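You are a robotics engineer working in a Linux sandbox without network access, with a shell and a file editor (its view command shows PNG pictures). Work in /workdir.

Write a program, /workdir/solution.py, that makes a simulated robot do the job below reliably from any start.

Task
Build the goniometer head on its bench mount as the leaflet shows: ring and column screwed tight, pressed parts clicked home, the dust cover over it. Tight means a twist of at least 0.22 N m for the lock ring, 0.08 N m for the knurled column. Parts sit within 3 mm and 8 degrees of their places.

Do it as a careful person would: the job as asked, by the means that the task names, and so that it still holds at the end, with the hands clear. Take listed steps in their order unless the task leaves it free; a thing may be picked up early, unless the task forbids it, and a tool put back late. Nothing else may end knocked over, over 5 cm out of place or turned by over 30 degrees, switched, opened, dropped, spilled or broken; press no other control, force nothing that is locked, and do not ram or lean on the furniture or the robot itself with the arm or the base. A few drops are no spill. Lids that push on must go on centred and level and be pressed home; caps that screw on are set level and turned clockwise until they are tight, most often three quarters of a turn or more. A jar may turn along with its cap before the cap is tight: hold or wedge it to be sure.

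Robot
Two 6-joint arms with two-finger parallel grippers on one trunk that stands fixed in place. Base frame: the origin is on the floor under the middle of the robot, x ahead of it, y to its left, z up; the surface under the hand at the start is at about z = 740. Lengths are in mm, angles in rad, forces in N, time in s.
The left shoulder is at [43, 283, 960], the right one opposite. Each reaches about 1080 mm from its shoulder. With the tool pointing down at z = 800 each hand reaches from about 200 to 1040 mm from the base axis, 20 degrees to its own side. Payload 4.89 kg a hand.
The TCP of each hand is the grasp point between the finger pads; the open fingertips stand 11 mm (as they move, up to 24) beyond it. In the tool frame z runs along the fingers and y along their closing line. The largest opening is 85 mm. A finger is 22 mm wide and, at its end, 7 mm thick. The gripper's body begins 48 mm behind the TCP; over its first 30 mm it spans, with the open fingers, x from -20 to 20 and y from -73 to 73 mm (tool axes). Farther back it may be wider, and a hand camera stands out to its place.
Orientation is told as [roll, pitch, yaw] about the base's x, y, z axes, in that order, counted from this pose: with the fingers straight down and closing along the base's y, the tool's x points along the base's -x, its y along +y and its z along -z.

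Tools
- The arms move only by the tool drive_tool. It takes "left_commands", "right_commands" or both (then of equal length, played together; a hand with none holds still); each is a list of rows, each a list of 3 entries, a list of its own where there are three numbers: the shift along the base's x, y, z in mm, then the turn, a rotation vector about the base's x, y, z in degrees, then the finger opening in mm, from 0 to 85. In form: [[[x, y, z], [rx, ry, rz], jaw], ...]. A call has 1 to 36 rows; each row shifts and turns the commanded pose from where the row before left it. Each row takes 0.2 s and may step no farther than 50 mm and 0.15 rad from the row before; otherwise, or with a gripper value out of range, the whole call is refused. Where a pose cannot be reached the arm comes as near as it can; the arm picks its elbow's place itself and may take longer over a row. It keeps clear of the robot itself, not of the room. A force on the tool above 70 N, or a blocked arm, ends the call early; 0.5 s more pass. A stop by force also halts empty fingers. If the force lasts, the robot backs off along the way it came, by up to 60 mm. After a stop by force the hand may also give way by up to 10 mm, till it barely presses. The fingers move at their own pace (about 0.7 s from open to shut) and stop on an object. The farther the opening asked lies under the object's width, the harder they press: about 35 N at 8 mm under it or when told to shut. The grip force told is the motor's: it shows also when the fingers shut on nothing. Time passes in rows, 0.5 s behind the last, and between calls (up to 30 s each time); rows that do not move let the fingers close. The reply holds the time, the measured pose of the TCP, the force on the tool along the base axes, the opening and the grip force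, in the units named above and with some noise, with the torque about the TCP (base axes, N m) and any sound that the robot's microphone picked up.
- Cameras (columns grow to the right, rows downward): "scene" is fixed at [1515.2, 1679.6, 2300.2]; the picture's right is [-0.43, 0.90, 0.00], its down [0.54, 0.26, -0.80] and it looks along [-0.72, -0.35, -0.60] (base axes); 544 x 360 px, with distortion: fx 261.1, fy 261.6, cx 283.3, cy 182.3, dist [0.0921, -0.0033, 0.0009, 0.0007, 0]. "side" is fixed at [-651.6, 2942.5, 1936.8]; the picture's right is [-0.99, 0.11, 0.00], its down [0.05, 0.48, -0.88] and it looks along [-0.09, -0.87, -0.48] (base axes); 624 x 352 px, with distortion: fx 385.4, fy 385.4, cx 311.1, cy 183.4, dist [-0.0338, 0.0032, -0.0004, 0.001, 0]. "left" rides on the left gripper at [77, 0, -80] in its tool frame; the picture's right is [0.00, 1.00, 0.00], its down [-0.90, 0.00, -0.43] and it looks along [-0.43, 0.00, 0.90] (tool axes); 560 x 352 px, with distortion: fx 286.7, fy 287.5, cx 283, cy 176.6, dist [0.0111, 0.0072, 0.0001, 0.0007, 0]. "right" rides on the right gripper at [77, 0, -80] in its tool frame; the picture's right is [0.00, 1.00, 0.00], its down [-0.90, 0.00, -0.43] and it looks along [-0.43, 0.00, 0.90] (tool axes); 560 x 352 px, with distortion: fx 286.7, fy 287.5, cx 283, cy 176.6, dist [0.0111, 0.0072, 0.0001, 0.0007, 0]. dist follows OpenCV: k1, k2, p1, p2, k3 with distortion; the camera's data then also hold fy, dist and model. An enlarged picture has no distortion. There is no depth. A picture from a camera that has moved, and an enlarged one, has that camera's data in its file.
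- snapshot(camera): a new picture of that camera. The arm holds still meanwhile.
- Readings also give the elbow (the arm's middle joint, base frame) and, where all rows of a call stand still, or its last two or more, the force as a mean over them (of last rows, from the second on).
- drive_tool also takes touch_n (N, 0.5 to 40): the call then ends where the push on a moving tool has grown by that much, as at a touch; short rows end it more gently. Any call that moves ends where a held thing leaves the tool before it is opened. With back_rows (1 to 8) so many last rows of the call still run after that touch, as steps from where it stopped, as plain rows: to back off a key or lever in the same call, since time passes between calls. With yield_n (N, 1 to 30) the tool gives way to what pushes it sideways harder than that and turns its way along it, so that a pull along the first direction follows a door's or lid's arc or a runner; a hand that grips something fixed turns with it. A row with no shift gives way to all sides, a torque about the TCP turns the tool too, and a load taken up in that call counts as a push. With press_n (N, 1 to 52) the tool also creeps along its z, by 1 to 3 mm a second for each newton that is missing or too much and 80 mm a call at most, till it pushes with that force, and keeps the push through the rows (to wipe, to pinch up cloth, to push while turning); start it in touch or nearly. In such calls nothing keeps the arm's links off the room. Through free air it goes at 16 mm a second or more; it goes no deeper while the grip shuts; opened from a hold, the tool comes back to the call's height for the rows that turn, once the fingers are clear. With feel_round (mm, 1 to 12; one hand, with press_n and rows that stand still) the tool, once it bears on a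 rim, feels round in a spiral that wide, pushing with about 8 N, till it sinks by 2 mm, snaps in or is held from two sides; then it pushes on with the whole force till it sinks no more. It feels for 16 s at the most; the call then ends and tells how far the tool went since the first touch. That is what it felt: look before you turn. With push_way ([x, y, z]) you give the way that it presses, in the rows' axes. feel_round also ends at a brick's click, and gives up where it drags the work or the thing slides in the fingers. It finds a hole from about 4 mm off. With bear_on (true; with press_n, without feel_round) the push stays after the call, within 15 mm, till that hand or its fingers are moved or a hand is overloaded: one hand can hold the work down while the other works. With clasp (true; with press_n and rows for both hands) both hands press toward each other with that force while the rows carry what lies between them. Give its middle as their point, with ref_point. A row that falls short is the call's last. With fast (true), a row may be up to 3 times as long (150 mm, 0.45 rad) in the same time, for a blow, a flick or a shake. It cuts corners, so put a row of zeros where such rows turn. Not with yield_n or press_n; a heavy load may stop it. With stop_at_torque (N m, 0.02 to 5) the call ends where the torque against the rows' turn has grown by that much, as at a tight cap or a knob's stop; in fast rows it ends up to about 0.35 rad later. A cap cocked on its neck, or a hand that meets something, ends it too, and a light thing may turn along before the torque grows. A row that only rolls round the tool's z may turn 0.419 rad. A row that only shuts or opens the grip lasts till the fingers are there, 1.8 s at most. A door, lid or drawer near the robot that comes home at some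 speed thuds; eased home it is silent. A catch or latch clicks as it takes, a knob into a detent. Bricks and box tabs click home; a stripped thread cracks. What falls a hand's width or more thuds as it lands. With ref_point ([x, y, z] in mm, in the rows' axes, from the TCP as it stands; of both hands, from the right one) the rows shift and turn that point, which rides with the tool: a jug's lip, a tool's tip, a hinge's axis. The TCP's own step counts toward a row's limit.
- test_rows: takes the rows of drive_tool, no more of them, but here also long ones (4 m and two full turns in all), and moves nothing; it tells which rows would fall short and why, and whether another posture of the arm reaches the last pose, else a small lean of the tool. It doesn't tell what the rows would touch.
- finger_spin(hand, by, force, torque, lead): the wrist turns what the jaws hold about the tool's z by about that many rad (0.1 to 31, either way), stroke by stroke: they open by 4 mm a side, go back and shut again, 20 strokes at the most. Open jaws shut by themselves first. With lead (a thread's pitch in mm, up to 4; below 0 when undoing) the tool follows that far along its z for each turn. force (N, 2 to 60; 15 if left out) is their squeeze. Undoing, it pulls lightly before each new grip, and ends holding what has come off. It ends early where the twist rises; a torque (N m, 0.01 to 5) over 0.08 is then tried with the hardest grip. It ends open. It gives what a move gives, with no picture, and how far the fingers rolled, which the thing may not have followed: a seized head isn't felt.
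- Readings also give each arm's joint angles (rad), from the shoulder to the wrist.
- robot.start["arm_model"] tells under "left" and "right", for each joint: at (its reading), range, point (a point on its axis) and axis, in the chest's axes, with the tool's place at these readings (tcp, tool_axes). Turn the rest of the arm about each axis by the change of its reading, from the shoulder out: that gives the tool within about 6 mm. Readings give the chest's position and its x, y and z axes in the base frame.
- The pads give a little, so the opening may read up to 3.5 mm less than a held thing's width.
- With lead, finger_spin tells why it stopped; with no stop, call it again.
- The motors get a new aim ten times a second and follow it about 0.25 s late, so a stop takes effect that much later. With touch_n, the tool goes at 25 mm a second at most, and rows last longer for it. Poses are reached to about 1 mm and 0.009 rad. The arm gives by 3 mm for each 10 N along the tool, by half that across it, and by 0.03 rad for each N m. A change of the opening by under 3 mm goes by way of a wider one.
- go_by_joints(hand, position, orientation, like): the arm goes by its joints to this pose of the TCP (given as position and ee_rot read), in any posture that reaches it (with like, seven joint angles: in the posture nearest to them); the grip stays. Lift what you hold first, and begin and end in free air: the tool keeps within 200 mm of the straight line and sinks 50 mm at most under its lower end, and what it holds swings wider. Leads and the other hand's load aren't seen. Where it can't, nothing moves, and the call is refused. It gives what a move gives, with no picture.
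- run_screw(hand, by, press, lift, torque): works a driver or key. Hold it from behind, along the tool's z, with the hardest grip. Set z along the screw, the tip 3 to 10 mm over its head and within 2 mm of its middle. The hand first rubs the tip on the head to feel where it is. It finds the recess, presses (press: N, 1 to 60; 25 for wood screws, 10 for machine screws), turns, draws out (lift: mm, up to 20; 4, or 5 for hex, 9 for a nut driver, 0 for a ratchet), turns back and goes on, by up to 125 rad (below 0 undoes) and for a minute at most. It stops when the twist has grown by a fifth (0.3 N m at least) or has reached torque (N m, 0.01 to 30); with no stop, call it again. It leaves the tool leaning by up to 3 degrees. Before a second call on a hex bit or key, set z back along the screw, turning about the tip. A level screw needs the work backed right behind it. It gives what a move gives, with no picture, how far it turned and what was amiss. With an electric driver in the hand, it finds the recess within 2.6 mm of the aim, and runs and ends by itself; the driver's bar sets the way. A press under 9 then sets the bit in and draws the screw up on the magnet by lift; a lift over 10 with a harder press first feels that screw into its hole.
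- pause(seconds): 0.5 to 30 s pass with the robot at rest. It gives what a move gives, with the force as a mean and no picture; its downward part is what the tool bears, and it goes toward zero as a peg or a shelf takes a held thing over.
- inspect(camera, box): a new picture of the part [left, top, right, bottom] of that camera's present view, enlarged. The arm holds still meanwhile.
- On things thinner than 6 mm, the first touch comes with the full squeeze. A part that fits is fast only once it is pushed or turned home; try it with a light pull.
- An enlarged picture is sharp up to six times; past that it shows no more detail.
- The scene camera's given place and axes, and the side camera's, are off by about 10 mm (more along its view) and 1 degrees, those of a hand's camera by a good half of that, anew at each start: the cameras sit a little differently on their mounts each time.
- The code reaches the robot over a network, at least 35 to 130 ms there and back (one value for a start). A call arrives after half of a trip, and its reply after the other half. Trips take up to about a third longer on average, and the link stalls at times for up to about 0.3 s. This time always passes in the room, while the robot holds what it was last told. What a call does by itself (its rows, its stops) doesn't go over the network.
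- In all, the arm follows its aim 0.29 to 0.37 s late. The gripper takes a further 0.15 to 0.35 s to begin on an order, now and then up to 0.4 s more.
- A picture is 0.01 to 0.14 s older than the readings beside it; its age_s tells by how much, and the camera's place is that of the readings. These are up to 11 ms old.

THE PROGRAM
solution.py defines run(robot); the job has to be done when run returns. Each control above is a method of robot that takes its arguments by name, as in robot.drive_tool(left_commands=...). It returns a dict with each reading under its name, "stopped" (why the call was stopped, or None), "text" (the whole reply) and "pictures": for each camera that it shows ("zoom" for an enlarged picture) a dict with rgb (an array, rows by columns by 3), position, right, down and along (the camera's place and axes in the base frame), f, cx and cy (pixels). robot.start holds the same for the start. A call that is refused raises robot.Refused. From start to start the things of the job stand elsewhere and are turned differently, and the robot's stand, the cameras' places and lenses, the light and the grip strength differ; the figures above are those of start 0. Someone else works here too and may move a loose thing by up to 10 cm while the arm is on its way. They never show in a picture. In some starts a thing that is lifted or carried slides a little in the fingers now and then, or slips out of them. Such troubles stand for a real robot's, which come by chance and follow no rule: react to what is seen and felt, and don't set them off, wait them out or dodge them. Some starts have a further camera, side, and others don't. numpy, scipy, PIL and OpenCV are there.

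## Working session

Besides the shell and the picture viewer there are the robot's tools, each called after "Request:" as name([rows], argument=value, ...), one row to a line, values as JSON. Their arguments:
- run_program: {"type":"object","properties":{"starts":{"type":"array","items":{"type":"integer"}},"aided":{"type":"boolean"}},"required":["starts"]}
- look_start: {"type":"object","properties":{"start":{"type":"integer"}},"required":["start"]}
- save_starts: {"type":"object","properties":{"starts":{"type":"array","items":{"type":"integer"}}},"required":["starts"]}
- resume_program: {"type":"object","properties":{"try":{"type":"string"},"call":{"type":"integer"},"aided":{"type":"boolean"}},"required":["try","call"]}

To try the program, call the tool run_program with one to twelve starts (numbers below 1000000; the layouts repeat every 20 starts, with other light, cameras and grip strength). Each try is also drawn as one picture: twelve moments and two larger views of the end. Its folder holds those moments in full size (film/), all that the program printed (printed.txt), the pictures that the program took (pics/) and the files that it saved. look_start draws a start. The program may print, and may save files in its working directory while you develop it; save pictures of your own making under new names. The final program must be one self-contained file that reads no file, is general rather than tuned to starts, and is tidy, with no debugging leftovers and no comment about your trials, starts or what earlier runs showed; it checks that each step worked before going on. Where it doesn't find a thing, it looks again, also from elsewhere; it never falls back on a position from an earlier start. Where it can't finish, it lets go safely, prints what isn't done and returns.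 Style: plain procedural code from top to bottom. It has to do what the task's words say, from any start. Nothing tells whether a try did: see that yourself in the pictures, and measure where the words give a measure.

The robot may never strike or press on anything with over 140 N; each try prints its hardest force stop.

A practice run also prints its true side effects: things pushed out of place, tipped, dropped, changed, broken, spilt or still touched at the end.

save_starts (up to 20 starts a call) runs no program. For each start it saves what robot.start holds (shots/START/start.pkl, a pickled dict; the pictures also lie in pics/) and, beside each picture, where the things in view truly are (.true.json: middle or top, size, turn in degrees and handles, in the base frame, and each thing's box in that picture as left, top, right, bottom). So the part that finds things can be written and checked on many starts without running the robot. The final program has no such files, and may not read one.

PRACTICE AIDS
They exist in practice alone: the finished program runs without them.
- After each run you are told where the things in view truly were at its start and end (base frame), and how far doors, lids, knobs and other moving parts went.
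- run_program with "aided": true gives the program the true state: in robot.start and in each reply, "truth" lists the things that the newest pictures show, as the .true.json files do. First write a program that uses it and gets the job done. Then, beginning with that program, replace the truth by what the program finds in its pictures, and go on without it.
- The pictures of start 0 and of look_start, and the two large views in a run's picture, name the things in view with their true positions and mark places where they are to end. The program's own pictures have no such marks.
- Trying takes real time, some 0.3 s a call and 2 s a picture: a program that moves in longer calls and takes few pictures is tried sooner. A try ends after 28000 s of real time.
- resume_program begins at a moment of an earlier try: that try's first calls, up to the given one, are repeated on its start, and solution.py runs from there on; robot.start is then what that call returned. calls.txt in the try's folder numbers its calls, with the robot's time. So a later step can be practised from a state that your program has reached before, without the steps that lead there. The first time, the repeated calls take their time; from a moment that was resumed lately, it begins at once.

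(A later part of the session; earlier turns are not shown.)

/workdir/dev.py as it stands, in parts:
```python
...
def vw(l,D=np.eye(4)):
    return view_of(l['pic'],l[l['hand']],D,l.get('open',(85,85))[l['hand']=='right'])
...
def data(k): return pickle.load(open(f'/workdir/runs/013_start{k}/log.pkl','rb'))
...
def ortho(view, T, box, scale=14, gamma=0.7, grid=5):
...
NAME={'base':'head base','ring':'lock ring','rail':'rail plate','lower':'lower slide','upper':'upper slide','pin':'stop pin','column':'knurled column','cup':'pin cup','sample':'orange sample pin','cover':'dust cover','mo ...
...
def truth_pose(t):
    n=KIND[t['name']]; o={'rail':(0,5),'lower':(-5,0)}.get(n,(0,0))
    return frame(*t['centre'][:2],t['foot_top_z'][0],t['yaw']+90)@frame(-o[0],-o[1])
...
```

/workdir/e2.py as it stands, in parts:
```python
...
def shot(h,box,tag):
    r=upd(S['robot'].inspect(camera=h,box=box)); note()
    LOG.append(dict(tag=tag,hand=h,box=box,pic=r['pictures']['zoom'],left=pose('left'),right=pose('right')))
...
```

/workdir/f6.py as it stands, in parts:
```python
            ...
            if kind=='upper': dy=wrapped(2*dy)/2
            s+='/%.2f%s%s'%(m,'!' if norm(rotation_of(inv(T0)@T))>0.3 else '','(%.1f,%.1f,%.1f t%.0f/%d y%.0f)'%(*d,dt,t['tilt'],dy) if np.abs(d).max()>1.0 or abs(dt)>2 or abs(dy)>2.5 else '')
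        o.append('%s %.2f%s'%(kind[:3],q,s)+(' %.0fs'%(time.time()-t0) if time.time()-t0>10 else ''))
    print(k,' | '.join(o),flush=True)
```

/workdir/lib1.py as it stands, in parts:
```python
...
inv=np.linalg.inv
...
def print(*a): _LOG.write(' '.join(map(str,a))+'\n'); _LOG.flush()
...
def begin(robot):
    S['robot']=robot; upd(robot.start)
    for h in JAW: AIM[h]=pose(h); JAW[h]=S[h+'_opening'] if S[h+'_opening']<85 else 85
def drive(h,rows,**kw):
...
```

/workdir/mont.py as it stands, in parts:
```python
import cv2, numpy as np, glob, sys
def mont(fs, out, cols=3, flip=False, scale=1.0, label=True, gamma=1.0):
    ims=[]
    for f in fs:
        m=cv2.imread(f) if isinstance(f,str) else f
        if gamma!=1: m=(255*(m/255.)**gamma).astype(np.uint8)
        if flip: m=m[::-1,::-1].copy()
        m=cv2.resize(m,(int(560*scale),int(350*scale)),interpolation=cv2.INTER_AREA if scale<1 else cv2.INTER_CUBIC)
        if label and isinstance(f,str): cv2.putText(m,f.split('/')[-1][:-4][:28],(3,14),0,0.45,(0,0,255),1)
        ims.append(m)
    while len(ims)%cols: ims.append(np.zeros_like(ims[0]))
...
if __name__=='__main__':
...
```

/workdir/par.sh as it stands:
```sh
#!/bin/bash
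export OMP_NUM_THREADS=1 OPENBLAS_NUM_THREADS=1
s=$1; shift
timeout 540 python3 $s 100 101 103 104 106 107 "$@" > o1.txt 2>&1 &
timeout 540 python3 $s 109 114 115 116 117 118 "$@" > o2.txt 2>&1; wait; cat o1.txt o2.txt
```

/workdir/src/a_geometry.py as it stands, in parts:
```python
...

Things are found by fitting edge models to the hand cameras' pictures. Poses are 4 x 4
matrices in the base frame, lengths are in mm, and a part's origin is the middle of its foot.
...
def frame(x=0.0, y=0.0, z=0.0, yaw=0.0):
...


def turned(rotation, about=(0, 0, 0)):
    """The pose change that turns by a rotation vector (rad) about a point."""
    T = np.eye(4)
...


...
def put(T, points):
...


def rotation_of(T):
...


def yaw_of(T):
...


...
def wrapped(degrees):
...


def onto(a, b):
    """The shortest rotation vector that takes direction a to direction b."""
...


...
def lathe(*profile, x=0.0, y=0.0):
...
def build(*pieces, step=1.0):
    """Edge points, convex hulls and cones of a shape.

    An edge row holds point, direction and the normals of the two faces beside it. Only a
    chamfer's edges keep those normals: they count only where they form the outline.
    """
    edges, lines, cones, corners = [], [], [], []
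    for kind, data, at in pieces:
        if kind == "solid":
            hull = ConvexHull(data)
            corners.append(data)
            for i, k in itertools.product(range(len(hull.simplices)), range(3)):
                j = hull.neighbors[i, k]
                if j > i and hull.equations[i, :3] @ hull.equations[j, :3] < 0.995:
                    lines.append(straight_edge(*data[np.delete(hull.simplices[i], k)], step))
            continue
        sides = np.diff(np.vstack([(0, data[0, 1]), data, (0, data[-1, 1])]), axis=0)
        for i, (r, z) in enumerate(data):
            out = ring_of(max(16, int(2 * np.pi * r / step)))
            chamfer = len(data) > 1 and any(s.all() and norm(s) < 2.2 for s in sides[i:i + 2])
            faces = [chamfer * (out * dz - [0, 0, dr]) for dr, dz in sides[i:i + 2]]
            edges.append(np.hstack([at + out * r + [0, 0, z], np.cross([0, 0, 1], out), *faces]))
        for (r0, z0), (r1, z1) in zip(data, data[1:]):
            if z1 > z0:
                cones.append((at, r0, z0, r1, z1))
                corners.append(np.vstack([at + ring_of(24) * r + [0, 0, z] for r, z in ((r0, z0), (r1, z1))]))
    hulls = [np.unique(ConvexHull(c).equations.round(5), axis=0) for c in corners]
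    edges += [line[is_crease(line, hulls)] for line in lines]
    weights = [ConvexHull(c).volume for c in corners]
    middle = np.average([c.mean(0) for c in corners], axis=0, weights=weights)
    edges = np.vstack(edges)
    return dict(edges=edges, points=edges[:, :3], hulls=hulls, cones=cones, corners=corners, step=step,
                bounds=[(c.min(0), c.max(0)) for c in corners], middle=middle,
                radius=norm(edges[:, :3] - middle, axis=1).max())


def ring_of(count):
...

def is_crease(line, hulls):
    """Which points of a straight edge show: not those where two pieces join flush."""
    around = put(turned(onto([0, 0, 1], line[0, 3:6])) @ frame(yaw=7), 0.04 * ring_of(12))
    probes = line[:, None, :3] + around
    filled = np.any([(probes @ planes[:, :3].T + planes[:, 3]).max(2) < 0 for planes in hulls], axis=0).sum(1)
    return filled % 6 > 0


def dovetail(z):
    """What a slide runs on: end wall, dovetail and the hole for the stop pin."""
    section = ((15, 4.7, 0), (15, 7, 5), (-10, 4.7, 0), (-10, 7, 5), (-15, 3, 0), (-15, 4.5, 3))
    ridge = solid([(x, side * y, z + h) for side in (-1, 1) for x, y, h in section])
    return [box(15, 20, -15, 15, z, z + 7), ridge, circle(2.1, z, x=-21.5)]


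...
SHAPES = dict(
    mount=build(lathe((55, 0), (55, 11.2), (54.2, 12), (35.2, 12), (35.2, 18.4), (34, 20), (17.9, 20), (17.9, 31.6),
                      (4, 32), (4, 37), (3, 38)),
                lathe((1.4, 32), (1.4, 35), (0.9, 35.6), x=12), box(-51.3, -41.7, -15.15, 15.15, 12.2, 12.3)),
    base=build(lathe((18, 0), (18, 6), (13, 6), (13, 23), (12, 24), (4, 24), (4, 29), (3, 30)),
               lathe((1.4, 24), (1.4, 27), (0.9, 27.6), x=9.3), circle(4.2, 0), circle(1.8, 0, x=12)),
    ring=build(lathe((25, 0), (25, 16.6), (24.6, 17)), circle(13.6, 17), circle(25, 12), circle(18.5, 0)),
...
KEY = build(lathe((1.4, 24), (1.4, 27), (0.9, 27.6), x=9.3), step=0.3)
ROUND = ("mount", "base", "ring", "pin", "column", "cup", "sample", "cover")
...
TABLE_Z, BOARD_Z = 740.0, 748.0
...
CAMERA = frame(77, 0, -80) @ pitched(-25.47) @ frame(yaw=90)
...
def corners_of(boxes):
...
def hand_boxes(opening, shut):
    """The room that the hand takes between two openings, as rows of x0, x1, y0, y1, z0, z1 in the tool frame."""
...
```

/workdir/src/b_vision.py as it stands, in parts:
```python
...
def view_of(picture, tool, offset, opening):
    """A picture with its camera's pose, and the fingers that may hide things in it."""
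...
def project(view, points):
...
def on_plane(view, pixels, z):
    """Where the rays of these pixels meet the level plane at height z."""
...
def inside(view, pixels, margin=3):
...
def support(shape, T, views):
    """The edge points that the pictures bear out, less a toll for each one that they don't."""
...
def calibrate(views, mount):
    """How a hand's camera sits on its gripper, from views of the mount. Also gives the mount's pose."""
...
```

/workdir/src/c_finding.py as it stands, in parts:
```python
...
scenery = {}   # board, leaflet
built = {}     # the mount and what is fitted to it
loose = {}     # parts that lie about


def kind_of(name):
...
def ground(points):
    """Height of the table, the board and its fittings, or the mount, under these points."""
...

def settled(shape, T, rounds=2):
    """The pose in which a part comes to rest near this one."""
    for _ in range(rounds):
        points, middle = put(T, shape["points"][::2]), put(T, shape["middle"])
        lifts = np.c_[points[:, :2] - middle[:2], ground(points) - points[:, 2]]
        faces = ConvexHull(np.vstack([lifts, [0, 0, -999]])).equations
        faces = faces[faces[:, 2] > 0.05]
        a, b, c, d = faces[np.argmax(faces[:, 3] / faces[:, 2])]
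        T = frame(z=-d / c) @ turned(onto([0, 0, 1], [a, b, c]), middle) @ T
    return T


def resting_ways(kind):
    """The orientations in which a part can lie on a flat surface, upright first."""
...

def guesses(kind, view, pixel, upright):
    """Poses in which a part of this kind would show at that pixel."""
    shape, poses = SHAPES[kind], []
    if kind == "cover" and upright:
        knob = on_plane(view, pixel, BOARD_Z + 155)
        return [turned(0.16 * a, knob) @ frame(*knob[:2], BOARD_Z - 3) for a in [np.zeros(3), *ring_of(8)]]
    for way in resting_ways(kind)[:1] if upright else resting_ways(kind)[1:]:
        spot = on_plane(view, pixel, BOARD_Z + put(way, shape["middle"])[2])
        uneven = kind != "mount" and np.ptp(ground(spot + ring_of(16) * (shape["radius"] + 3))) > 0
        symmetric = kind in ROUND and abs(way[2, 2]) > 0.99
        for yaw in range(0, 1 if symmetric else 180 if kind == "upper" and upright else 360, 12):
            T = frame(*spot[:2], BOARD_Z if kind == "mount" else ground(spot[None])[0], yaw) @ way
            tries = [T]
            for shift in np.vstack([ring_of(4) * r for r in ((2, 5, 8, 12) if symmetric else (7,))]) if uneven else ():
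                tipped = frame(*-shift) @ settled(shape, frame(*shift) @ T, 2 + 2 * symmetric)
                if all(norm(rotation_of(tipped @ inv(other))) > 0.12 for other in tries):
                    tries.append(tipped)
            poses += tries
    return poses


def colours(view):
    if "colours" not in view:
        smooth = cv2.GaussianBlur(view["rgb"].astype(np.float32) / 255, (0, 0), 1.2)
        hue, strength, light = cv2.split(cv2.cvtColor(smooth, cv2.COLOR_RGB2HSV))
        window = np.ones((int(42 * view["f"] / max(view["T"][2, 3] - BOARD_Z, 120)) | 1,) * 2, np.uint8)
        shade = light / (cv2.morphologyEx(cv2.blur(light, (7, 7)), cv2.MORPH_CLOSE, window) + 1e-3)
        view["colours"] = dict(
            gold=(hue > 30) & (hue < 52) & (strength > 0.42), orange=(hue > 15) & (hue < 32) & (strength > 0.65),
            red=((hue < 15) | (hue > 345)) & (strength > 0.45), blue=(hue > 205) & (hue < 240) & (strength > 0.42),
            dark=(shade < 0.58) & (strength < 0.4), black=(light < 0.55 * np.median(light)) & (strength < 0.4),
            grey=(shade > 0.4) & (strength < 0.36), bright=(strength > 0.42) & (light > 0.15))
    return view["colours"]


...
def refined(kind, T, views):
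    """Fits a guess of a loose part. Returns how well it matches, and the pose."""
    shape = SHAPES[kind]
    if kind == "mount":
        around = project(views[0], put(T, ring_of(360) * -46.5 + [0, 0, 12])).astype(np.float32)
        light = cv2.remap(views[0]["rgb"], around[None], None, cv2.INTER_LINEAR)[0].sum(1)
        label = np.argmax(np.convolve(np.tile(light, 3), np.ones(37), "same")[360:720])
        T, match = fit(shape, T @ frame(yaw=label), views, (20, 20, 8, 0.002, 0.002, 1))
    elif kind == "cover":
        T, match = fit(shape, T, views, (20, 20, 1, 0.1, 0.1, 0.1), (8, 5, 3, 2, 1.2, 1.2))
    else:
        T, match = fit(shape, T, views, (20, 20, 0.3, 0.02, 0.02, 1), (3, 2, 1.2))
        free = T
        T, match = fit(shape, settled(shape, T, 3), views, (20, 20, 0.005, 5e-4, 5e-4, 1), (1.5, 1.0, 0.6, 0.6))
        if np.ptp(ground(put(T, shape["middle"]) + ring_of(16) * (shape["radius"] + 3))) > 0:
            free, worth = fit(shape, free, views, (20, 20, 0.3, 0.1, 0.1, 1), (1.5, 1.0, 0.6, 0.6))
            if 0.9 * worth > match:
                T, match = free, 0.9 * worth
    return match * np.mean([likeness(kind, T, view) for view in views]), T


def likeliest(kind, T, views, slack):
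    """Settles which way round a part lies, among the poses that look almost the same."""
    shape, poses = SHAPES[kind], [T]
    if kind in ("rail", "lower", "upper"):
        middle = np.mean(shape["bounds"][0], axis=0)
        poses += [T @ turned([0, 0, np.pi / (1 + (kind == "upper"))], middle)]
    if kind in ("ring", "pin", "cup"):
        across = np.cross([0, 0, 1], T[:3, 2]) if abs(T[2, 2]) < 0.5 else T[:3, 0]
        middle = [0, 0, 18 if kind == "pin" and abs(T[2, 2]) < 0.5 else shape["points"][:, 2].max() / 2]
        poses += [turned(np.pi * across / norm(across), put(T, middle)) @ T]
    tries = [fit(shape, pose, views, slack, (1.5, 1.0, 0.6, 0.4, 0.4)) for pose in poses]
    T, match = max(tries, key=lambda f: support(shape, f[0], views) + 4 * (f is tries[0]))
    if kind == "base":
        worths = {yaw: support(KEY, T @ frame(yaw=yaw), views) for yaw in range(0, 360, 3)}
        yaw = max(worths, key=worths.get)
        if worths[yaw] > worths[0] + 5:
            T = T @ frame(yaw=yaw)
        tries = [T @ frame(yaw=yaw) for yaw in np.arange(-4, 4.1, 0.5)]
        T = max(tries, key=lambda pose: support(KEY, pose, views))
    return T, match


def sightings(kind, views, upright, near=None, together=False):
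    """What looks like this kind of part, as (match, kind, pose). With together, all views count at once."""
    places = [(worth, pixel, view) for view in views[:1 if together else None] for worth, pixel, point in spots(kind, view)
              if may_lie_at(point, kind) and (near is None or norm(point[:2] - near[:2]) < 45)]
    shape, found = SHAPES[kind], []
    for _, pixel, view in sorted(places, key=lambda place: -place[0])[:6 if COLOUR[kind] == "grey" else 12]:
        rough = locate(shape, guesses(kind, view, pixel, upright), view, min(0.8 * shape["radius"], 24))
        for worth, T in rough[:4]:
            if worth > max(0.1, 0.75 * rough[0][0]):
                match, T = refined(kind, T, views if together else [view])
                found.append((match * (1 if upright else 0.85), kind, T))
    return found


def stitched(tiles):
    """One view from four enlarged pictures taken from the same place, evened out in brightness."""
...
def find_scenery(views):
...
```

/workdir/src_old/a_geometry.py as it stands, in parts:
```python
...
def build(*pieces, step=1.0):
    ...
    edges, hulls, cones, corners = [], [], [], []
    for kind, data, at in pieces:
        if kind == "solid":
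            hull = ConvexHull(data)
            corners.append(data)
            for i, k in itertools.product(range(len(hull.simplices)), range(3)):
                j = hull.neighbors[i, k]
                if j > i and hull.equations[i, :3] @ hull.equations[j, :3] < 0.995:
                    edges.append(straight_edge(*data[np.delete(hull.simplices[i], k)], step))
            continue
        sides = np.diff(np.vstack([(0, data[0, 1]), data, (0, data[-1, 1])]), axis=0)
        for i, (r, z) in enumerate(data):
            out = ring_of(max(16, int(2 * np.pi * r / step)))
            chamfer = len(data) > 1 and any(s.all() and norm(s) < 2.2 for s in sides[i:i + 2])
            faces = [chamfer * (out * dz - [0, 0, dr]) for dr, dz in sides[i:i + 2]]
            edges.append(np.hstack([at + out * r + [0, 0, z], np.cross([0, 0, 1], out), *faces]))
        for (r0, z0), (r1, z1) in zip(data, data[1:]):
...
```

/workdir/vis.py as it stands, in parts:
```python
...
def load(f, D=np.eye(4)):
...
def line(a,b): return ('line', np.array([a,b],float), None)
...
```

```bash
cd /workdir && python3 - <<'E'
p='src/a_geometry.py'; s=open(p).read()
s=s.replace("edges, lines, cones, corners = [], [], [], []","edges, cones, corners = [], [], []").replace("lines.append(straight_edge","edges.append(straight_edge")
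s=s.replace("    edges += [line[is_crease(line, hulls)] for line in lines]\n","")
a=s.index("def is_crease"); b=s.index("def dovetail"); s=s[:a]+s[b:]
open(p,'w').write(s)
p='src/c_finding.py'; s=open(p).read()
a=s.index("def guesses"); b=s.index("def colours")
s=s[:a]+'''def near_step(shape, T):
    return np.ptp(ground(put(T, shape["middle"]) + ring_of(16) * (shape["radius"] + 3))) > 0


def tipped(shape, T, shifts):
    """The different poses in which a part could rest here if the steps lay a little aside."""
    poses = [settled(shape, T)]
    for shift in np.vstack([ring_of(4) * length for length in shifts]) if near_step(shape, T) else ():
        pose = frame(*-shift) @ settled(shape, frame(*shift) @ T)
        if all(norm(rotation_of(pose @ inv(other))) > 0.015 * max(shifts) for other in poses):
            poses.append(pose)
    return poses


def guesses(kind, view, pixel, upright):
    """Poses in which a part of this kind would show at that pixel."""
    shape, poses = SHAPES[kind], []
    if kind == "mount":
        return [frame(*on_plane(view, pixel, BOARD_Z + 12)[:2], BOARD_Z)]
    if kind == "cover" and upright:
        knob = on_plane(view, pixel, BOARD_Z + 155)
        return [turned(0.16 * a, knob) @ frame(*knob[:2], BOARD_Z - 3) for a in [np.zeros(3), *ring_of(8)]]
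    for way in resting_ways(kind)[:1] if upright else resting_ways(kind)[1:]:
        spot = on_plane(view, pixel, BOARD_Z + put(way, shape["middle"])[2])
        symmetric = kind in ROUND and abs(way[2, 2]) > 0.99
        for yaw in range(0, 1 if symmetric else 180 if kind == "upper" and upright else 360, 12):
            T = frame(*spot[:2], ground(spot[None])[0], yaw) @ way
            if near_step(shape, T):
                poses += tipped(shape, T, (2, 4, 6, 9) if symmetric else (7,))
                if symmetric:
                    poses += [frame(z=3) @ turned(0.5 * a, put(T, shape["middle"])) @ T for a in ring_of(4)]
            poses.append(T)
    return poses


'''+s[b:]
a=s.index("        T, match = fit(shape, T, views, (20, 20, 0.3"); b=s.index("    return match * np.mean(")
s=s[:a]+'''        T, match = fit(shape, T, views, (20, 20, 0.1, 0.02, 0.02, 1), (3, 2, 1.2))
        T, match = max((fit(shape, pose, views, RESTING, (1.5, 1.0, 0.6, 0.6)) for pose in tipped(shape, T, (1, 2.5))),
                       key=lambda f: f[1])
'''+s[b:]
a=s.index("def likeliest"); b=s.index("def sightings")
s=s[:a]+'''def notched(T, view):
    """Above zero where the upper slide's groove shows in its ends, below zero where it shows in its sides."""
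    T, total = fit(SHAPES["upper"], T, [view], (3, 3, 0.005, 5e-4, 5e-4, 0.01))[0], 0.0
    patch = np.array(list(itertools.product([15], (-2, 0, 2), (1.2, 2.2, 3.2))))
    for quarter in range(4):
        face = T @ frame(yaw=90 * quarter)
        sight = put(inv(face), view["T"][:3, 3]) - [15, 0, 0]
        pixels = project(view, put(face, [patch + [0, y, 0] for y in (0, -11, 11)])).astype(np.float32)
        if sight[0] > 0.15 * norm(sight) and inside(view, pixels).all():
            shades = cv2.remap(view["rgb"], pixels, None, cv2.INTER_LINEAR).mean(1) + 10
            hues = shades / shades.sum(1, keepdims=True)
            contrast = norm(hues[1:] - hues[0], axis=1).min() + 0.2 * abs(np.log(shades[1:].sum(1) / shades[0].sum())).min()
            total += (-1) ** quarter * sight[0] / norm(sight) * (min(contrast, 0.14) - 0.06)
    return total


def likeliest(kind, T, views, slack):
    """Fits a pose and settles which way round the part lies, among the ways that look almost the same."""
    shape, poses = SHAPES[kind], [T]
    if kind in ("ring", "pin", "cup"):
        lying = abs(T[2, 2]) < 0.5
        across = np.cross([0, 0, 1], T[:3, 2]) if lying else T[:3, 0]
        middle = [0, 0, 18 if kind == "pin" and lying else shape["points"][:, 2].max() / 2]
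        poses.append(turned(np.pi * across / norm(across), put(T, middle)) @ T)
    tries = [fit(shape, pose, views, slack, (1.5, 1.0, 0.6, 0.4, 0.4)) for pose in poses]
    T, match = max(tries, key=lambda f: support(shape, f[0], views) + 4 * (f is tries[0]))
    if kind == "upper" and sum(notched(T, view) for view in views) < -0.004:
        T = T @ frame(yaw=90)
    if kind == "base":
        worths = {yaw: support(KEY, T @ frame(yaw=yaw), views) for yaw in range(0, 360, 3)}
        yaw = max(worths, key=worths.get)
        if worths[yaw] > worths[0] + 5:
            T = T @ frame(yaw=yaw)
        T = max((T @ frame(yaw=yaw) for yaw in np.arange(-4, 4.1, 0.5)), key=lambda pose: support(KEY, pose, views))
    return T, match


'''+s[b:]
s=s.replace("def settled(shape, T, rounds=2)","def settled(shape, T, rounds=3)")
s=s.replace("loose = {}     # parts that lie about\n","loose = {}     # parts that lie about\nRESTING = (20, 20, 0.005, 5e-4, 5e-4, 1)   # a fit's slack for a part that can only shift and turn on its support\n")
open(p,'w').write(s)
p='f6.py'; s=open(p).read()
s=s.replace("s+='/%.2f%s%s'","s+=('[%s]'%' '.join('%.0f'%(1000*notched(T,v)) for v in w) if kind=='upper' else '')+'/%.2f%s%s'")
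s=s.replace("o.append('%s %.2f%s'","if '(' in s or kind=='upper' or time.time()-t0>10 or ('!' in s and kind!='base'): o.append('%s %.2f%s'")
open(p,'w').write(s)
E
time ./par.sh f6.py
```

```text
100 bas 0.35/0.55!/0.52(0.7,-0.3,-0.0 t0/0 y-6) | upp 0.56[0 27]/0.59![29]/0.74
101 upp 0.55[0 25]/0.66[4]/0.71!(-0.5,-0.5,-0.0 t0/0 y-90)
103 upp 0.44[9 13]/0.56![0]/0.67
104 bas 0.29/0.46!(0.8,-0.0,-0.1 t0/18 y-4)/0.77 | upp 0.59[0 19]/0.69[17]/0.83
106 upp 0.41[0 15]/0.52[0]/0.68 | rai 0.33/0.42(0.1,1.1,-0.5 t-0/12 y-0)/0.56 | pin 0.19/0.56(0.6,-0.4,1.8 t8/90 y0)/0.66(-0.4,-0.6,1.8 t8/90 y0)
107 upp 0.62[0 28]/0.77[24]/0.70 | bas 0.34/0.53!(0.0,-0.4,0.0 t0/0 y-4)/0.69
109 upp 0.59[0 28]/0.68![30]/0.79
114 upp 0.55[0 24]/0.63![27]/0.80 | rai 0.44/0.56(0.1,-0.5,0.9 t4/21 y1)/0.54(-0.7,-0.4,0.9 t4/21 y0) | col 0.17/0.46(-0.8,0.6,-0.2 t8/82 y0)
115 upp 0.43[0 15]/0.58[17]/0.85 | bas 0.30/0.46!(-0.4,0.2,0.0 t0/0 y4)/0.64
116 upp 0.31[0 13]/0.52[31]/0.71 | bas 0.32/0.49!(0.2,0.4,-0.0 t0/0 y-3)/0.70
117 pin 0.26/0.57(-0.5,1.6,-0.0 t0/0 y0)/0.75 | low 0.33/0.50(-0.6,1.7,-0.4 t-0/13 y0)/0.77 | upp 0.41[0 19]/0.58(-0.2,1.5,-0.0 t0/0 y1)[13]/0.78
118 upp 0.49[0 31]/0.57[16]/0.69
real	1m50.599s
user	3m12.176s
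sys	0m1.347s
```

```bash
cd /workdir && cat > f12.py <<'E'
from dev import *
Ds=pickle.load(open('D.pkl','rb')); out=[]
for k in (100,101,107,109,115,116,106,114):
    kind='base'; L=data(k)
    i=[i for i,l in enumerate(L) if l['tag'][0]=='A' and l['tag'][1]['name']==NAME[kind]][0]; t=L[i]['tag'][1]
    v=vw(L[i+2],Ds[k,L[i]['hand']]); T0=truth_pose(t); sh=SHAPES[kind]
    T,m=fit(sh,T0,[v],(20,20,0.005,5e-4,5e-4,1e-4))
    K,mk=fit(KEY,T,[v],(2,2,0.005,5e-4,5e-4,1e-4),(1,.6,.4,.3,.2)); p=put(inv(T)@K,[9.3,0,0])
    PEG=build(lathe((4,24),(4,29),(3,30)),step=0.3); P,mp=fit(PEG,T,[v],(2,2,0.005,5e-4,5e-4,1e-4),(1,.6,.4,.3,.2))
    print(k,'key',p,'%.1f deg'%np.degrees(np.arctan2(p[1],p[0])),mk,'peg',(inv(T)@P)[:2,3],mp,[round(support(KEY,T@frame(yaw=a),[v])) for a in range(-8,9,2)])
    out.append(ortho(v,T@frame(z=27.6),(-14,14,-14,14),scale=10,grid=100))
cv2.imwrite('v/a.png',np.vstack([np.hstack(out[:4]),np.hstack(out[4:])]))
E
OMP_NUM_THREADS=1 python3 f12.py
```

```text
100 key [8.97 0.34 0.  ] 2.2 deg 0.4316847046843162 peg [-0.13  0.17] 0.4063211169336308 [9, 16, 11, 8, 8, 3, -2, -5, -3]
101 key [9.21 0.04 0.  ] 0.2 deg 0.5198768933684185 peg [0.01 0.  ] 0.739533511297956 [-8, -3, 2, 13, 22, 17, 3, -1, -5]
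107 key [ 8.96 -0.04  0.  ] -0.3 deg 0.3750296320984798 peg [-0.02 -0.08] 0.5828138579532202 [-8, -7, -3, 4, 9, 7, 7, 2, -2]
109 key [ 9.34 -0.01  0.  ] -0.0 deg 0.36115181886425435 peg [ 0.03 -0.02] 0.5862304107407206 [-6, -6, -5, 6, 14, 1, -2, 0, -4]
115 key [ 8.8 -0.1  0. ] -0.7 deg 0.39076687694696594 peg [-0.09 -0.22] 0.5585213704002193 [-10, -11, -12, -5, 2, 1, 1, -1, -4]
116 key [9.3  0.09 0.  ] 0.6 deg 0.40161426144224477 peg [0.07 0.02] 0.6021104420276556 [-5, -3, 4, 13, 20, 17, 7, 3, 4]
106 key [ 9.1  -0.02 -0.  ] -0.1 deg 0.4437264254468664 peg [ 0.1  -0.03] 0.700393965112616 [-3, -2, 3, 12, 13, 0, 1, 6, -3]
114 key [8.98 0.02 0.  ] 0.1 deg 0.39402843433323265 peg [-0.01  0.01] 0.8006560636443254 [9, 4, 5, 8, 14, 12, 6, 3, 1]
```

View /workdir/v/a.png

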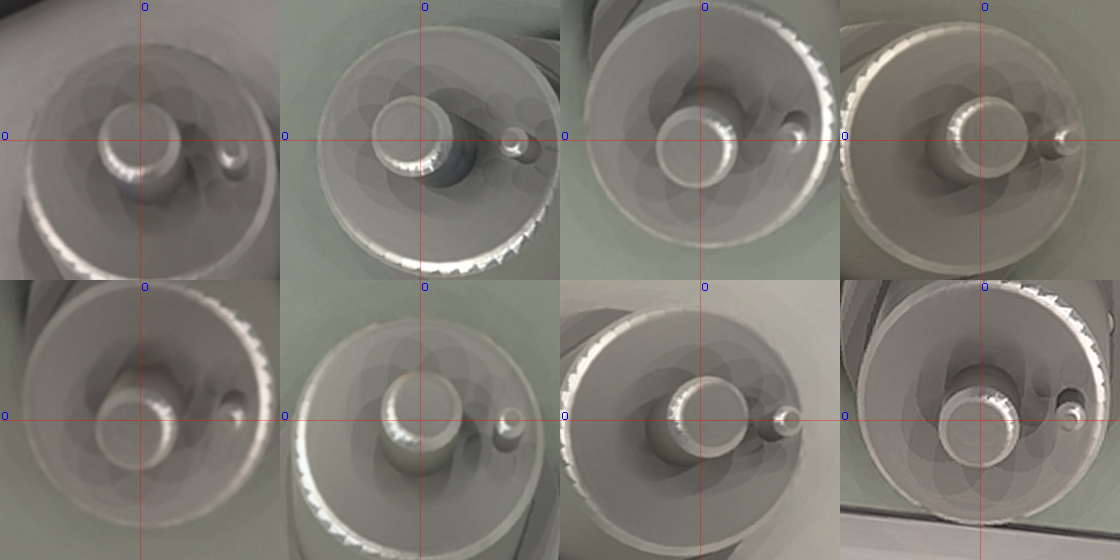

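```bash
cd /workdir && python3 - <<'E'
p='src/a_geometry.py'; s=open(p).read()
s=s.replace("lathe((1.4, 24), (1.4, 27), (0.9, 27.6), x=9.3)","lathe((1.4, 24), (1.4, 26.5), (0.9, 27), x=9.3)")
s=s.replace("lathe((1.4, 32), (1.4, 35), (0.9, 35.6), x=12)","lathe((1.4, 32), (1.4, 34.5), (0.9, 35), x=12)")
open(p,'w').write(s)
p='src/c_finding.py'; s=open(p).read()
s=s.replace("< -0.004:","< -0.007:")
s=s.replace("""                       key=lambda f: f[1])
    return match * np""","""                       key=lambda f: f[1] - 0.03 * put(f[0], shape["middle"])[2])
    return match * np""")
open(p,'w').write(s)
E
cat > src/d_motion.py <<'E'


# ---------------------------------------------------------------- the arms

SIDE = dict(left=1, right=-1)
DOWN = np.diag([-1.0, 1, -1, 1])   # the tool pointing down
UP = np.array([0, 0, 1.0])
now = {}       # the robot and its newest readings
aim = {}       # each hand's commanded pose
jaw = {}       # and opening
seating = {}   # how each camera sits on its gripper
held = {}      # the part in the fingers: name, hand, width, and its pose in the tool frame


class Setback(Exception):
    """A step has failed, and the part at hand has to be looked for anew."""


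def ask(control, **arguments):
    now.update(getattr(now["robot"], control)(**arguments))
    now["snaps"] += "snap" in now["text"] or "click" in now["text"]
    if held and now[held["hand"] + "_opening"] < held["width"] - 5:
        hand = held["hand"]
        aim[hand] = pose_of(hand)
        held.clear()
        raise Setback("it has left the fingers")


def pose_of(hand):
    T = frame(*now[hand + "_position"])
    T[:3, :3] = Rotation.from_euler("xyz", now[hand + "_ee_rot"]).as_matrix()
    return T @ DOWN


def force_on(hand):
    return np.array(now[hand + "_contact_force"])


def arm_at(hand, angles):
    """The tool's pose and each joint's point and axis at these joint angles."""
    model, T, joints = now["arm_model"][hand], frame(*now["chest position"]), []
    for point, axis, angle in zip(np.array(model["point"]), np.array(model["axis"]), angles - model["at"]):
        joints.append((put(T, point), T[:3, :3] @ axis))
        T = T @ turned(axis * angle, point)
    tool = frame(*model["tcp"])
    tool[:3, :3] = np.transpose(model["tool_axes"])
    return T @ tool, *np.transpose(joints, (1, 0, 2))


def angles_for(hand, T):
    """The joint angles that give a tool pose with the elbow up, or None where that is out of reach."""
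    model = now["arm_model"][hand]
    angles = np.array(model["at"], float)
    angles[6] -= SIDE[hand] * math.radians(yaw_of(inv(arm_at(hand, angles)[0]) @ T))
    for _ in range(25):
        tool, points, axes = arm_at(hand, angles)
        error = np.r_[(T[:3, 3] - tool[:3, 3]) / 300, rotation_of(T @ inv(tool))]
        if norm(error) < 0.003:
            angles[6] = math.radians(wrapped(math.degrees(angles[6])))
            low, high = np.transpose(model["range"]) + np.outer([1, -1], [0.1, 0.1, -1, 0.25, 0.1, 0.1, 0.06])
            return angles if (angles > low).all() and (angles < high).all() and math.sin(angles[5]) > 0.35 else None
        J = np.c_[np.cross(axes, tool[:3, 3] - points) / 300, axes].T
        step = J.T @ np.linalg.solve(J @ J.T + 1e-3 * np.eye(6), error)
        angles += step / max(1, 2 * np.abs(step).max())
    return None


def way(hand, start, goal, step=45):
    """Poses along the straight way to a goal, with the wrist going round the way that its range allows."""
    swing = onto(start[:3, 2], goal[:3, 2])
    twist = yaw_of(inv(turned(swing) @ start) @ goal)
    ends = [angles_for(hand, T) for T in (start, goal)] if abs(twist) > 20 else [None, None]
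    if ends[1] is not None:
        roll = ends[1][6] - (now[hand + "_joint angles"] if ends[0] is None else ends[0])[6]
        twist += 360 * round((-SIDE[hand] * math.degrees(roll) - twist) / 360)
    shift = goal[:3, 3] - start[:3, 3]
    count = 1 + int(max(norm(shift) / step, math.hypot(norm(swing), math.radians(twist)) / 0.14))
    poses = [turned(swing * k, start[:3, 3]) @ start @ frame(yaw=twist * k) for k in np.arange(1, count + 1) / count]
    return [frame(*(shift * (i + 1) / count)) @ T for i, T in enumerate(poses)]


def drive(hand, poses, rest=0, **options):
    """Takes the tool through these poses, a row each, and rests. False if it was stopped or fell short."""
    poses = [aim[hand], *poses]
    poses += poses[-1:] * rest
    rows = [[(b[:3, 3] - a[:3, 3]).tolist(), np.degrees(rotation_of(b @ inv(a))).tolist(), float(jaw[hand])]
            for a, b in zip(poses, poses[1:])]
    for first in range(0, len(rows), 36):
        ask("drive_tool", **{hand + "_commands": rows[first:first + 36]}, **options)
        if now["stopped"] or "out of reach" in now["text"]:
            aim[hand] = pose_of(hand)
            return False
    aim[hand] = pose_of(hand) if "press_n" in options else poses[-1]
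    return True


def move(hand, goal, step=45, rest=0, **options):
    return drive(hand, way(hand, aim[hand], goal, step), rest, **options)


def shift(hand, by, step=10, rest=0, **options):
    return move(hand, frame(*by) @ aim[hand], step, rest, **options)


def set_jaw(hand, opening):
    if abs(opening - jaw[hand]) > 0.1:
        jaw[hand] = opening
        drive(hand, [], 1)


def home_in(hand, goal, point=(0, 0, 0), within=0.3):
    """Nudges the tool, in free air, until a point that rides with it is where the goal pose puts it."""
    for attempt in range(5):
        error = put(goal, point) - put(pose_of(hand), point)
        if norm(error * [1, 1, 0.5]) < within + 0.05 * attempt:
            break
        shift(hand, error * (0.75 if norm(error) < 1.5 else 1), rest=2)
    aim[hand] = frame(*(put(pose_of(hand), point) - put(goal, point))) @ goal


def relax(hand):
    """Gives way until the tool hardly bears on anything."""
    for _ in range(3):
        if norm(force_on(hand)) < 2.5:
            break
        shift(hand, force_on(hand) * [0.15, 0.15, 0.42], rest=2)


# ---------------------------------------------------------------- keeping clear

def skin(shape):
    """Points all over a shape."""
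    if "skin" not in shape:
        step, points = 2.5 * shape["step"], [shape["points"]]
        for planes, (low, high) in zip(shape["hulls"], shape["bounds"]):
            grid = np.mgrid[tuple(slice(a, b + step, step) for a, b in zip(low, high))].reshape(3, -1).T
            outside = grid @ planes[:, :3].T + planes[:, 3]
            near = np.abs(outside.max(1)) < 0.6 * step
            grid = grid[near] - outside[near].max(1)[:, None] * planes[outside[near].argmax(1), :3]
            points.append(grid[(grid @ planes[:, :3].T + planes[:, 3]).max(1) < 0.1])
        shape["skin"] = np.vstack(points)
    return shape["skin"]


def obstacles(*without):
    """Rows of x, y, z and the berth to give that point, for everything that stands on the table."""
    rows = [np.zeros((0, 4))]
    for name, T in {**scenery, **built, **loose}.items():
        if name not in without:
            points = put(T, skin(SHAPES[kind_of(name)]))
            if name == "board":
                edges = put(T, SHAPES[name]["points"])
                points = np.vstack([points[points[:, 2] > BOARD_Z + 0.5], edges[edges[:, 2] > BOARD_Z - 0.5]])
            berth = dict(cover=6, leaflet=7).get(name, 1.5 if name in built or name == "board" else 2.5)
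            rows.append(np.c_[points, np.full(len(points), berth)])
    return np.vstack(rows)


def clearance(T, boxes, cloud):
    """The least gap between boxes that ride with the tool and the obstacles or the ground."""
    corners = put(T, corners_of(boxes).reshape(-1, 3))
    near = ((cloud[:, :3] > corners.min(0) - 30) & (cloud[:, :3] < corners.max(0) + 30)).all(1)
    points = put(inv(T), cloud[near, :3])
    gaps = [(norm(points - points.clip(b[::2], b[1::2]), axis=1) - cloud[near, 3]).min(initial=30) for b in boxes]
    return min(*gaps, (corners[:, 2] - ground(corners)).min())


def arm_fits(hand, T, cloud):
    """Whether the arm reaches a pose with its wrist and forearm clear of everything."""
    angles = angles_for(hand, T)
    if angles is None:
        return False
    _, points, axes = arm_at(hand, angles)
    chain = [points[3], points[4], points[5], points[6]]
    balls = np.vstack([np.linspace(a, b, 8) for a, b in zip(chain, chain[1:])])
    cloud = cloud[cloud[:, 2] > balls[:, 2].min() - 75][::3]
    return balls[:, 2].min() > BOARD_Z + 75 and norm(balls[:, None] - cloud[:, :3], axis=2).min(initial=99) > 72


def outline(hand, opening):
    """The hand and its load as boxes in the tool frame."""
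    if held.get("hand") != hand:
        return hand_boxes(opening, opening)
    points = put(held["pose"], SHAPES[kind_of(held["name"])]["points"])
    return np.vstack([hand_boxes(held["width"], held["width"]), np.c_[points.min(0), points.max(0)].ravel()])


def at_least(T, z):
    return frame(z=max(0, z - T[2, 3])) @ T


def travel(hand, goal, opening=None, rest=3):
    """Goes up, across and down to a goal. A load is carried no higher than is safe."""
    cloud, start = obstacles(), aim[hand]
    boxes = outline(hand, max(now[hand + "_opening"], opening or 0))
    for level in (830, 860, 890, 920, 950, 990, 1040, 1080, 1110)[0 if held else 4:]:
        across = way(hand, at_least(start, level), at_least(goal, level), 25)
        if all(clearance(T, boxes, cloud) > 10 for T in across) and all(arm_fits(hand, T, cloud) for T in across[::3]):
            break
    else:
        level = 1040
    stops = [start, at_least(start, level), at_least(goal, level), goal]
    legs = [way(hand, a, b, 25 if held else 45) if norm(a - b) > 1e-6 else [] for a, b in zip(stops, stops[1:])]
    arrived = True
    if opening is not None and abs(opening - jaw[hand]) > 0.1:
        arrived = drive(hand, legs.pop(0))
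        jaw[hand] = opening
    if not (arrived and drive(hand, [T for leg in legs for T in leg[:] + leg[-1:]], rest)):
        raise Setback("the arm was stopped on its way")


def park(hand):
    goal = frame(430, 420 * SIDE[hand], 1060) @ DOWN
    if norm(aim[hand] - goal) > 5:
        travel(hand, goal, 85, rest=0)


def make_way_for(hand):
    park("right" if hand == "left" else "left")
E
cat > src/e_looking.py <<'E'


# ---------------------------------------------------------------- looking

ORDER = ("base", "ring", "rail", "lower", "pin1", "upper", "pin2", "column", "cup", "sample", "cover")
ALIKE = (("cover",), ("sample",), ("lower",), ("upper",), ("ring", "column"), ("pin", "cup"), ("base", "rail"))
leads = []       # sightings from the last survey that have not been looked into
false_leads = []   # places where there was nothing to grip


def picture(hand, box):
    ask("inspect", camera=hand, box=[int(round(edge)) for edge in box])
    return view_of(now["pictures"]["zoom"], pose_of(hand), seating[hand], now[hand + "_opening"])


def look_at(hand, points, border):
    """An enlarged picture that holds these points and a border (mm) round them."""
    lens = now["lenses"][hand]
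    height, width = lens["rgb"].shape[:2]
    points = put(inv(pose_of(hand) @ CAMERA @ seating[hand]), np.reshape(points, (-1, 3)))
    depths = points[:, 2:].clip(30)
    pixels = np.vstack([(points[:, :2] + side * border) / depths * lens["f"] + (lens["cx"], lens["cy"]) for side in (-1, 1)])
    half = np.array([1.6, 1]) * np.clip(max(np.ptp(pixels, axis=0) / [1.6, 1]), height / 6, height - 4) / 2
    middle = np.clip((pixels.min(0) + pixels.max(0)) / 2, half, (width, height) - half)
    return picture(hand, np.r_[middle - half, middle + half])


def middle_of(name, T):
    return put(T, SHAPES[kind_of(name)]["middle"])


def photograph_table(variant):
    """Pictures from high above: per place its hand, a wide view and four enlarged tiles."""
    shots = []
    for x in (687, 437):
        for hand in SIDE:
            dx, dy = ((0, 0), (55, 50), (-40, 130))[variant % 3]
            travel(hand, frame(x + dx, SIDE[hand] * (200 + dy), 1060) @ DOWN, 85)
        for hand in SIDE:
            height, width = now["lenses"][hand]["rgb"].shape[:2]
            tiles = [picture(hand, (u, v, u + 184, v + 115)) for v in (0, 115) for u in (99, 283)]
            shots.append((hand, picture(hand, (0, 0, width, height - 2)), stitched(tiles)))
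    return shots


def calibrate_camera(hand):
    """Looks at the mount from several places to learn how the camera sits on the gripper."""
    make_way_for(hand)
    s, views = SIDE[hand], []
    for x, y, z, yaw in ((-90, 130, 260, 0), (10, 0, 260, 0), (0, -130, 260, 0), (0, 0, 105, 60), (0, 0, 85, -30), (0, 0, 85, -120)):
        goal = frame(*built["mount"][:3, 3]) @ frame(x, s * y, z, s * yaw) @ DOWN
        while clearance(goal, outline(hand, 85), obstacles()) < 20:
            goal = frame(z=20) @ goal
        travel(hand, goal, 85, lowest=830)
        views.append(look_at(hand, put(built["mount"], ring_of(12) * 55 + [0, 0, 12]), 12))
    offset, mount, match = calibrate(views, built["mount"])
    if match > 0.4:
        seating[hand], built["mount"] = seating[hand] @ offset, mount
    return match > 0.4


def note_place(name, T):
    for other in [other for other, there in loose.items() if norm(middle_of(other, there) - middle_of(name, T)) < 11]:
        del loose[other]
    loose[name] = T


def take_stock(shots):
    """Gives each missing part the best sighting that is not something else."""
    for kinds in ALIKE:
        wanted = [name for name in ORDER if kind_of(name) in kinds and name not in {**built, **loose}]
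        views = [wide if kinds == ("cover",) else sharp for _, wide, sharp in shots]
        found = []
        for kind in dict.fromkeys(map(kind_of, wanted)):
            upright = sightings(kind, views, True)
            doubtful = SHAPES[kind]["radius"] < 20 or max([match for match, _, _ in upright], default=0) < 0.3
            found += upright + (sightings(kind, views, False) if doubtful else [])
        for match, kind, T in sorted(found, key=lambda f: -f[0]):
            middle = middle_of(kind, T)
            if match > 0.08 and all(norm(middle - place) > 12 for place in false_leads):
                leads.append((kind, T))
                free = [name for name in wanted if kind_of(name) == kind and name not in loose]
                if free and all(norm(middle - middle_of(*other)) > 0.75 * (SHAPES[kind]["radius"] + 10) for other in loose.items()):
                    loose[free[0]] = T


def survey(variant):
    loose.clear()
    leads.clear()
    take_stock(photograph_table(variant))


def get_bearings():
    """Finds the mount, calibrates both cameras on it and maps the table."""
    for variant in range(3):
        shots = photograph_table(variant)
        mounts = sightings("mount", [view for shot in shots for view in shot[1:]], True)
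        if not mounts:
            continue
        built["mount"] = scenery["board"] = max(mounts, key=lambda f: f[0])[2]
        covers = sightings("cover", [wide for _, wide, _ in shots], True)
        if covers:
            loose["cover"] = max(covers, key=lambda f: f[0])[2]
        before = dict(seating)
        if all(calibrate_camera(hand) or calibrate_camera(hand) for hand in SIDE):
            for hand, *views in shots:
                for view in views:
                    view["T"] = view["T"] @ inv(before[hand]) @ seating[hand]
            find_scenery([view for shot in shots for view in shot[1:]])
            loose.clear()
            take_stock(shots)
            return True
    return False


def view_from_above(hand, point, size, offsets):
    """A picture of a spot from the first of these places that is in reach and has a free sight of it."""
    cloud, choices = obstacles(), []
    for (x, y), z in itertools.product(offsets, (990, 1045)):
        goal = frame(point[0] + x, point[1] + y * SIDE[hand], z) @ DOWN
        if clearance(goal, outline(hand, 85), cloud) > 12 and arm_fits(hand, goal, cloud):
            eye = (goal @ CAMERA)[:3, 3]
            along = (cloud[:, :3] - point) @ (eye - point) / norm(eye - point)
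            aside = norm(np.cross(cloud[:, :3] - point, eye - point), axis=1) / norm(eye - point)
            choices.append((((along > 25) & (aside < size) & (cloud[:, 2] > point[2] + 12)).any(), len(choices), goal))
            if not choices[-1][0]:
                break
    if not choices:
        raise Setback("there is no place to look from")
    travel(hand, min(choices)[2], 85)
    return look_at(hand, point, size + 16)


def identify(kind, T):
    """Looks closely at a sighting from two sides. Returns the kind and pose of what lies there, or None."""
    point, size = middle_of(kind, T), SHAPES[kind]["radius"]
    hand = "left" if point[1] > 0 else "right"
    make_way_for(hand)
    views = [view_from_above(hand, point, size, offsets) for offsets in (
        ((-60, -90), (-60, 90), (-85, 0), (40, -170), (40, 170)), ((30, 30), (0, 60), (-30, 60), (-70, 80)))][::-1]
    wanted = {kind_of(name) for name in ORDER if name not in built}
    found = []
    for other in next(kinds for kinds in ALIKE if kind in kinds):
        if other in wanted:
            upright = sightings(other, views, True, point, True)
            doubtful = SHAPES[other]["radius"] < 20 or max([match for match, _, _ in upright], default=0) < 0.3
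            found += upright + (sightings(other, views, False, point, True) if doubtful else [])
    found = [f for f in found if norm(middle_of(f[1], f[2]) - point) < size + 8]
    match, kind, T = max(found, key=lambda f: f[0], default=(0, None, None))
    if match < 0.12:
        return None
    return kind, T if kind == "cover" else likeliest(kind, T, views, RESTING)[0]


def find(name):
    """Makes sure where a loose part lies, searching the table anew if it is not where it was."""
    kind = kind_of(name)
    for variant in range(4):
        places = [loose.pop(name)] if name in loose else []
        places += [T for other, T in leads if other == kind]
        for _ in range(3):
            if not places:
                break
            place = middle_of(kind, places[0])
            there = {other: loose.pop(other) for other in list(loose) if norm(middle_of(other, loose[other]) - place) < 11}
            seen = identify(kind, places[0])
            places = [T for T in places if norm(middle_of(kind, T) - place) > 20]
            leads[:] = [lead for lead in leads if norm(middle_of(*lead) - place) > 20]
            if seen and seen[0] == kind:
                return note_place(name, seen[1])
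            if seen:
                note_place(next(other for other in ORDER[::-1] if kind_of(other) == seen[0]), seen[1])
            else:
                loose.update(there)
        if variant == 3:
            raise LookupError(name)
        survey(variant + now["surveys"])
E
python3 - <<'E'
p='/workdir/src/d_motion.py'; s=open(p).read()
s=s.replace("def travel(hand, goal, opening=None, rest=3):","def travel(hand, goal, opening=None, rest=3, lowest=950):")
s=s.replace("for level in (830, 860, 890, 920, 950, 990, 1040, 1080, 1110)[0 if held else 4:]:","for level in range(830 if held else lowest, 1120, 30):")
open(p,'w').write(s)
E
```

```text
(no output)
```

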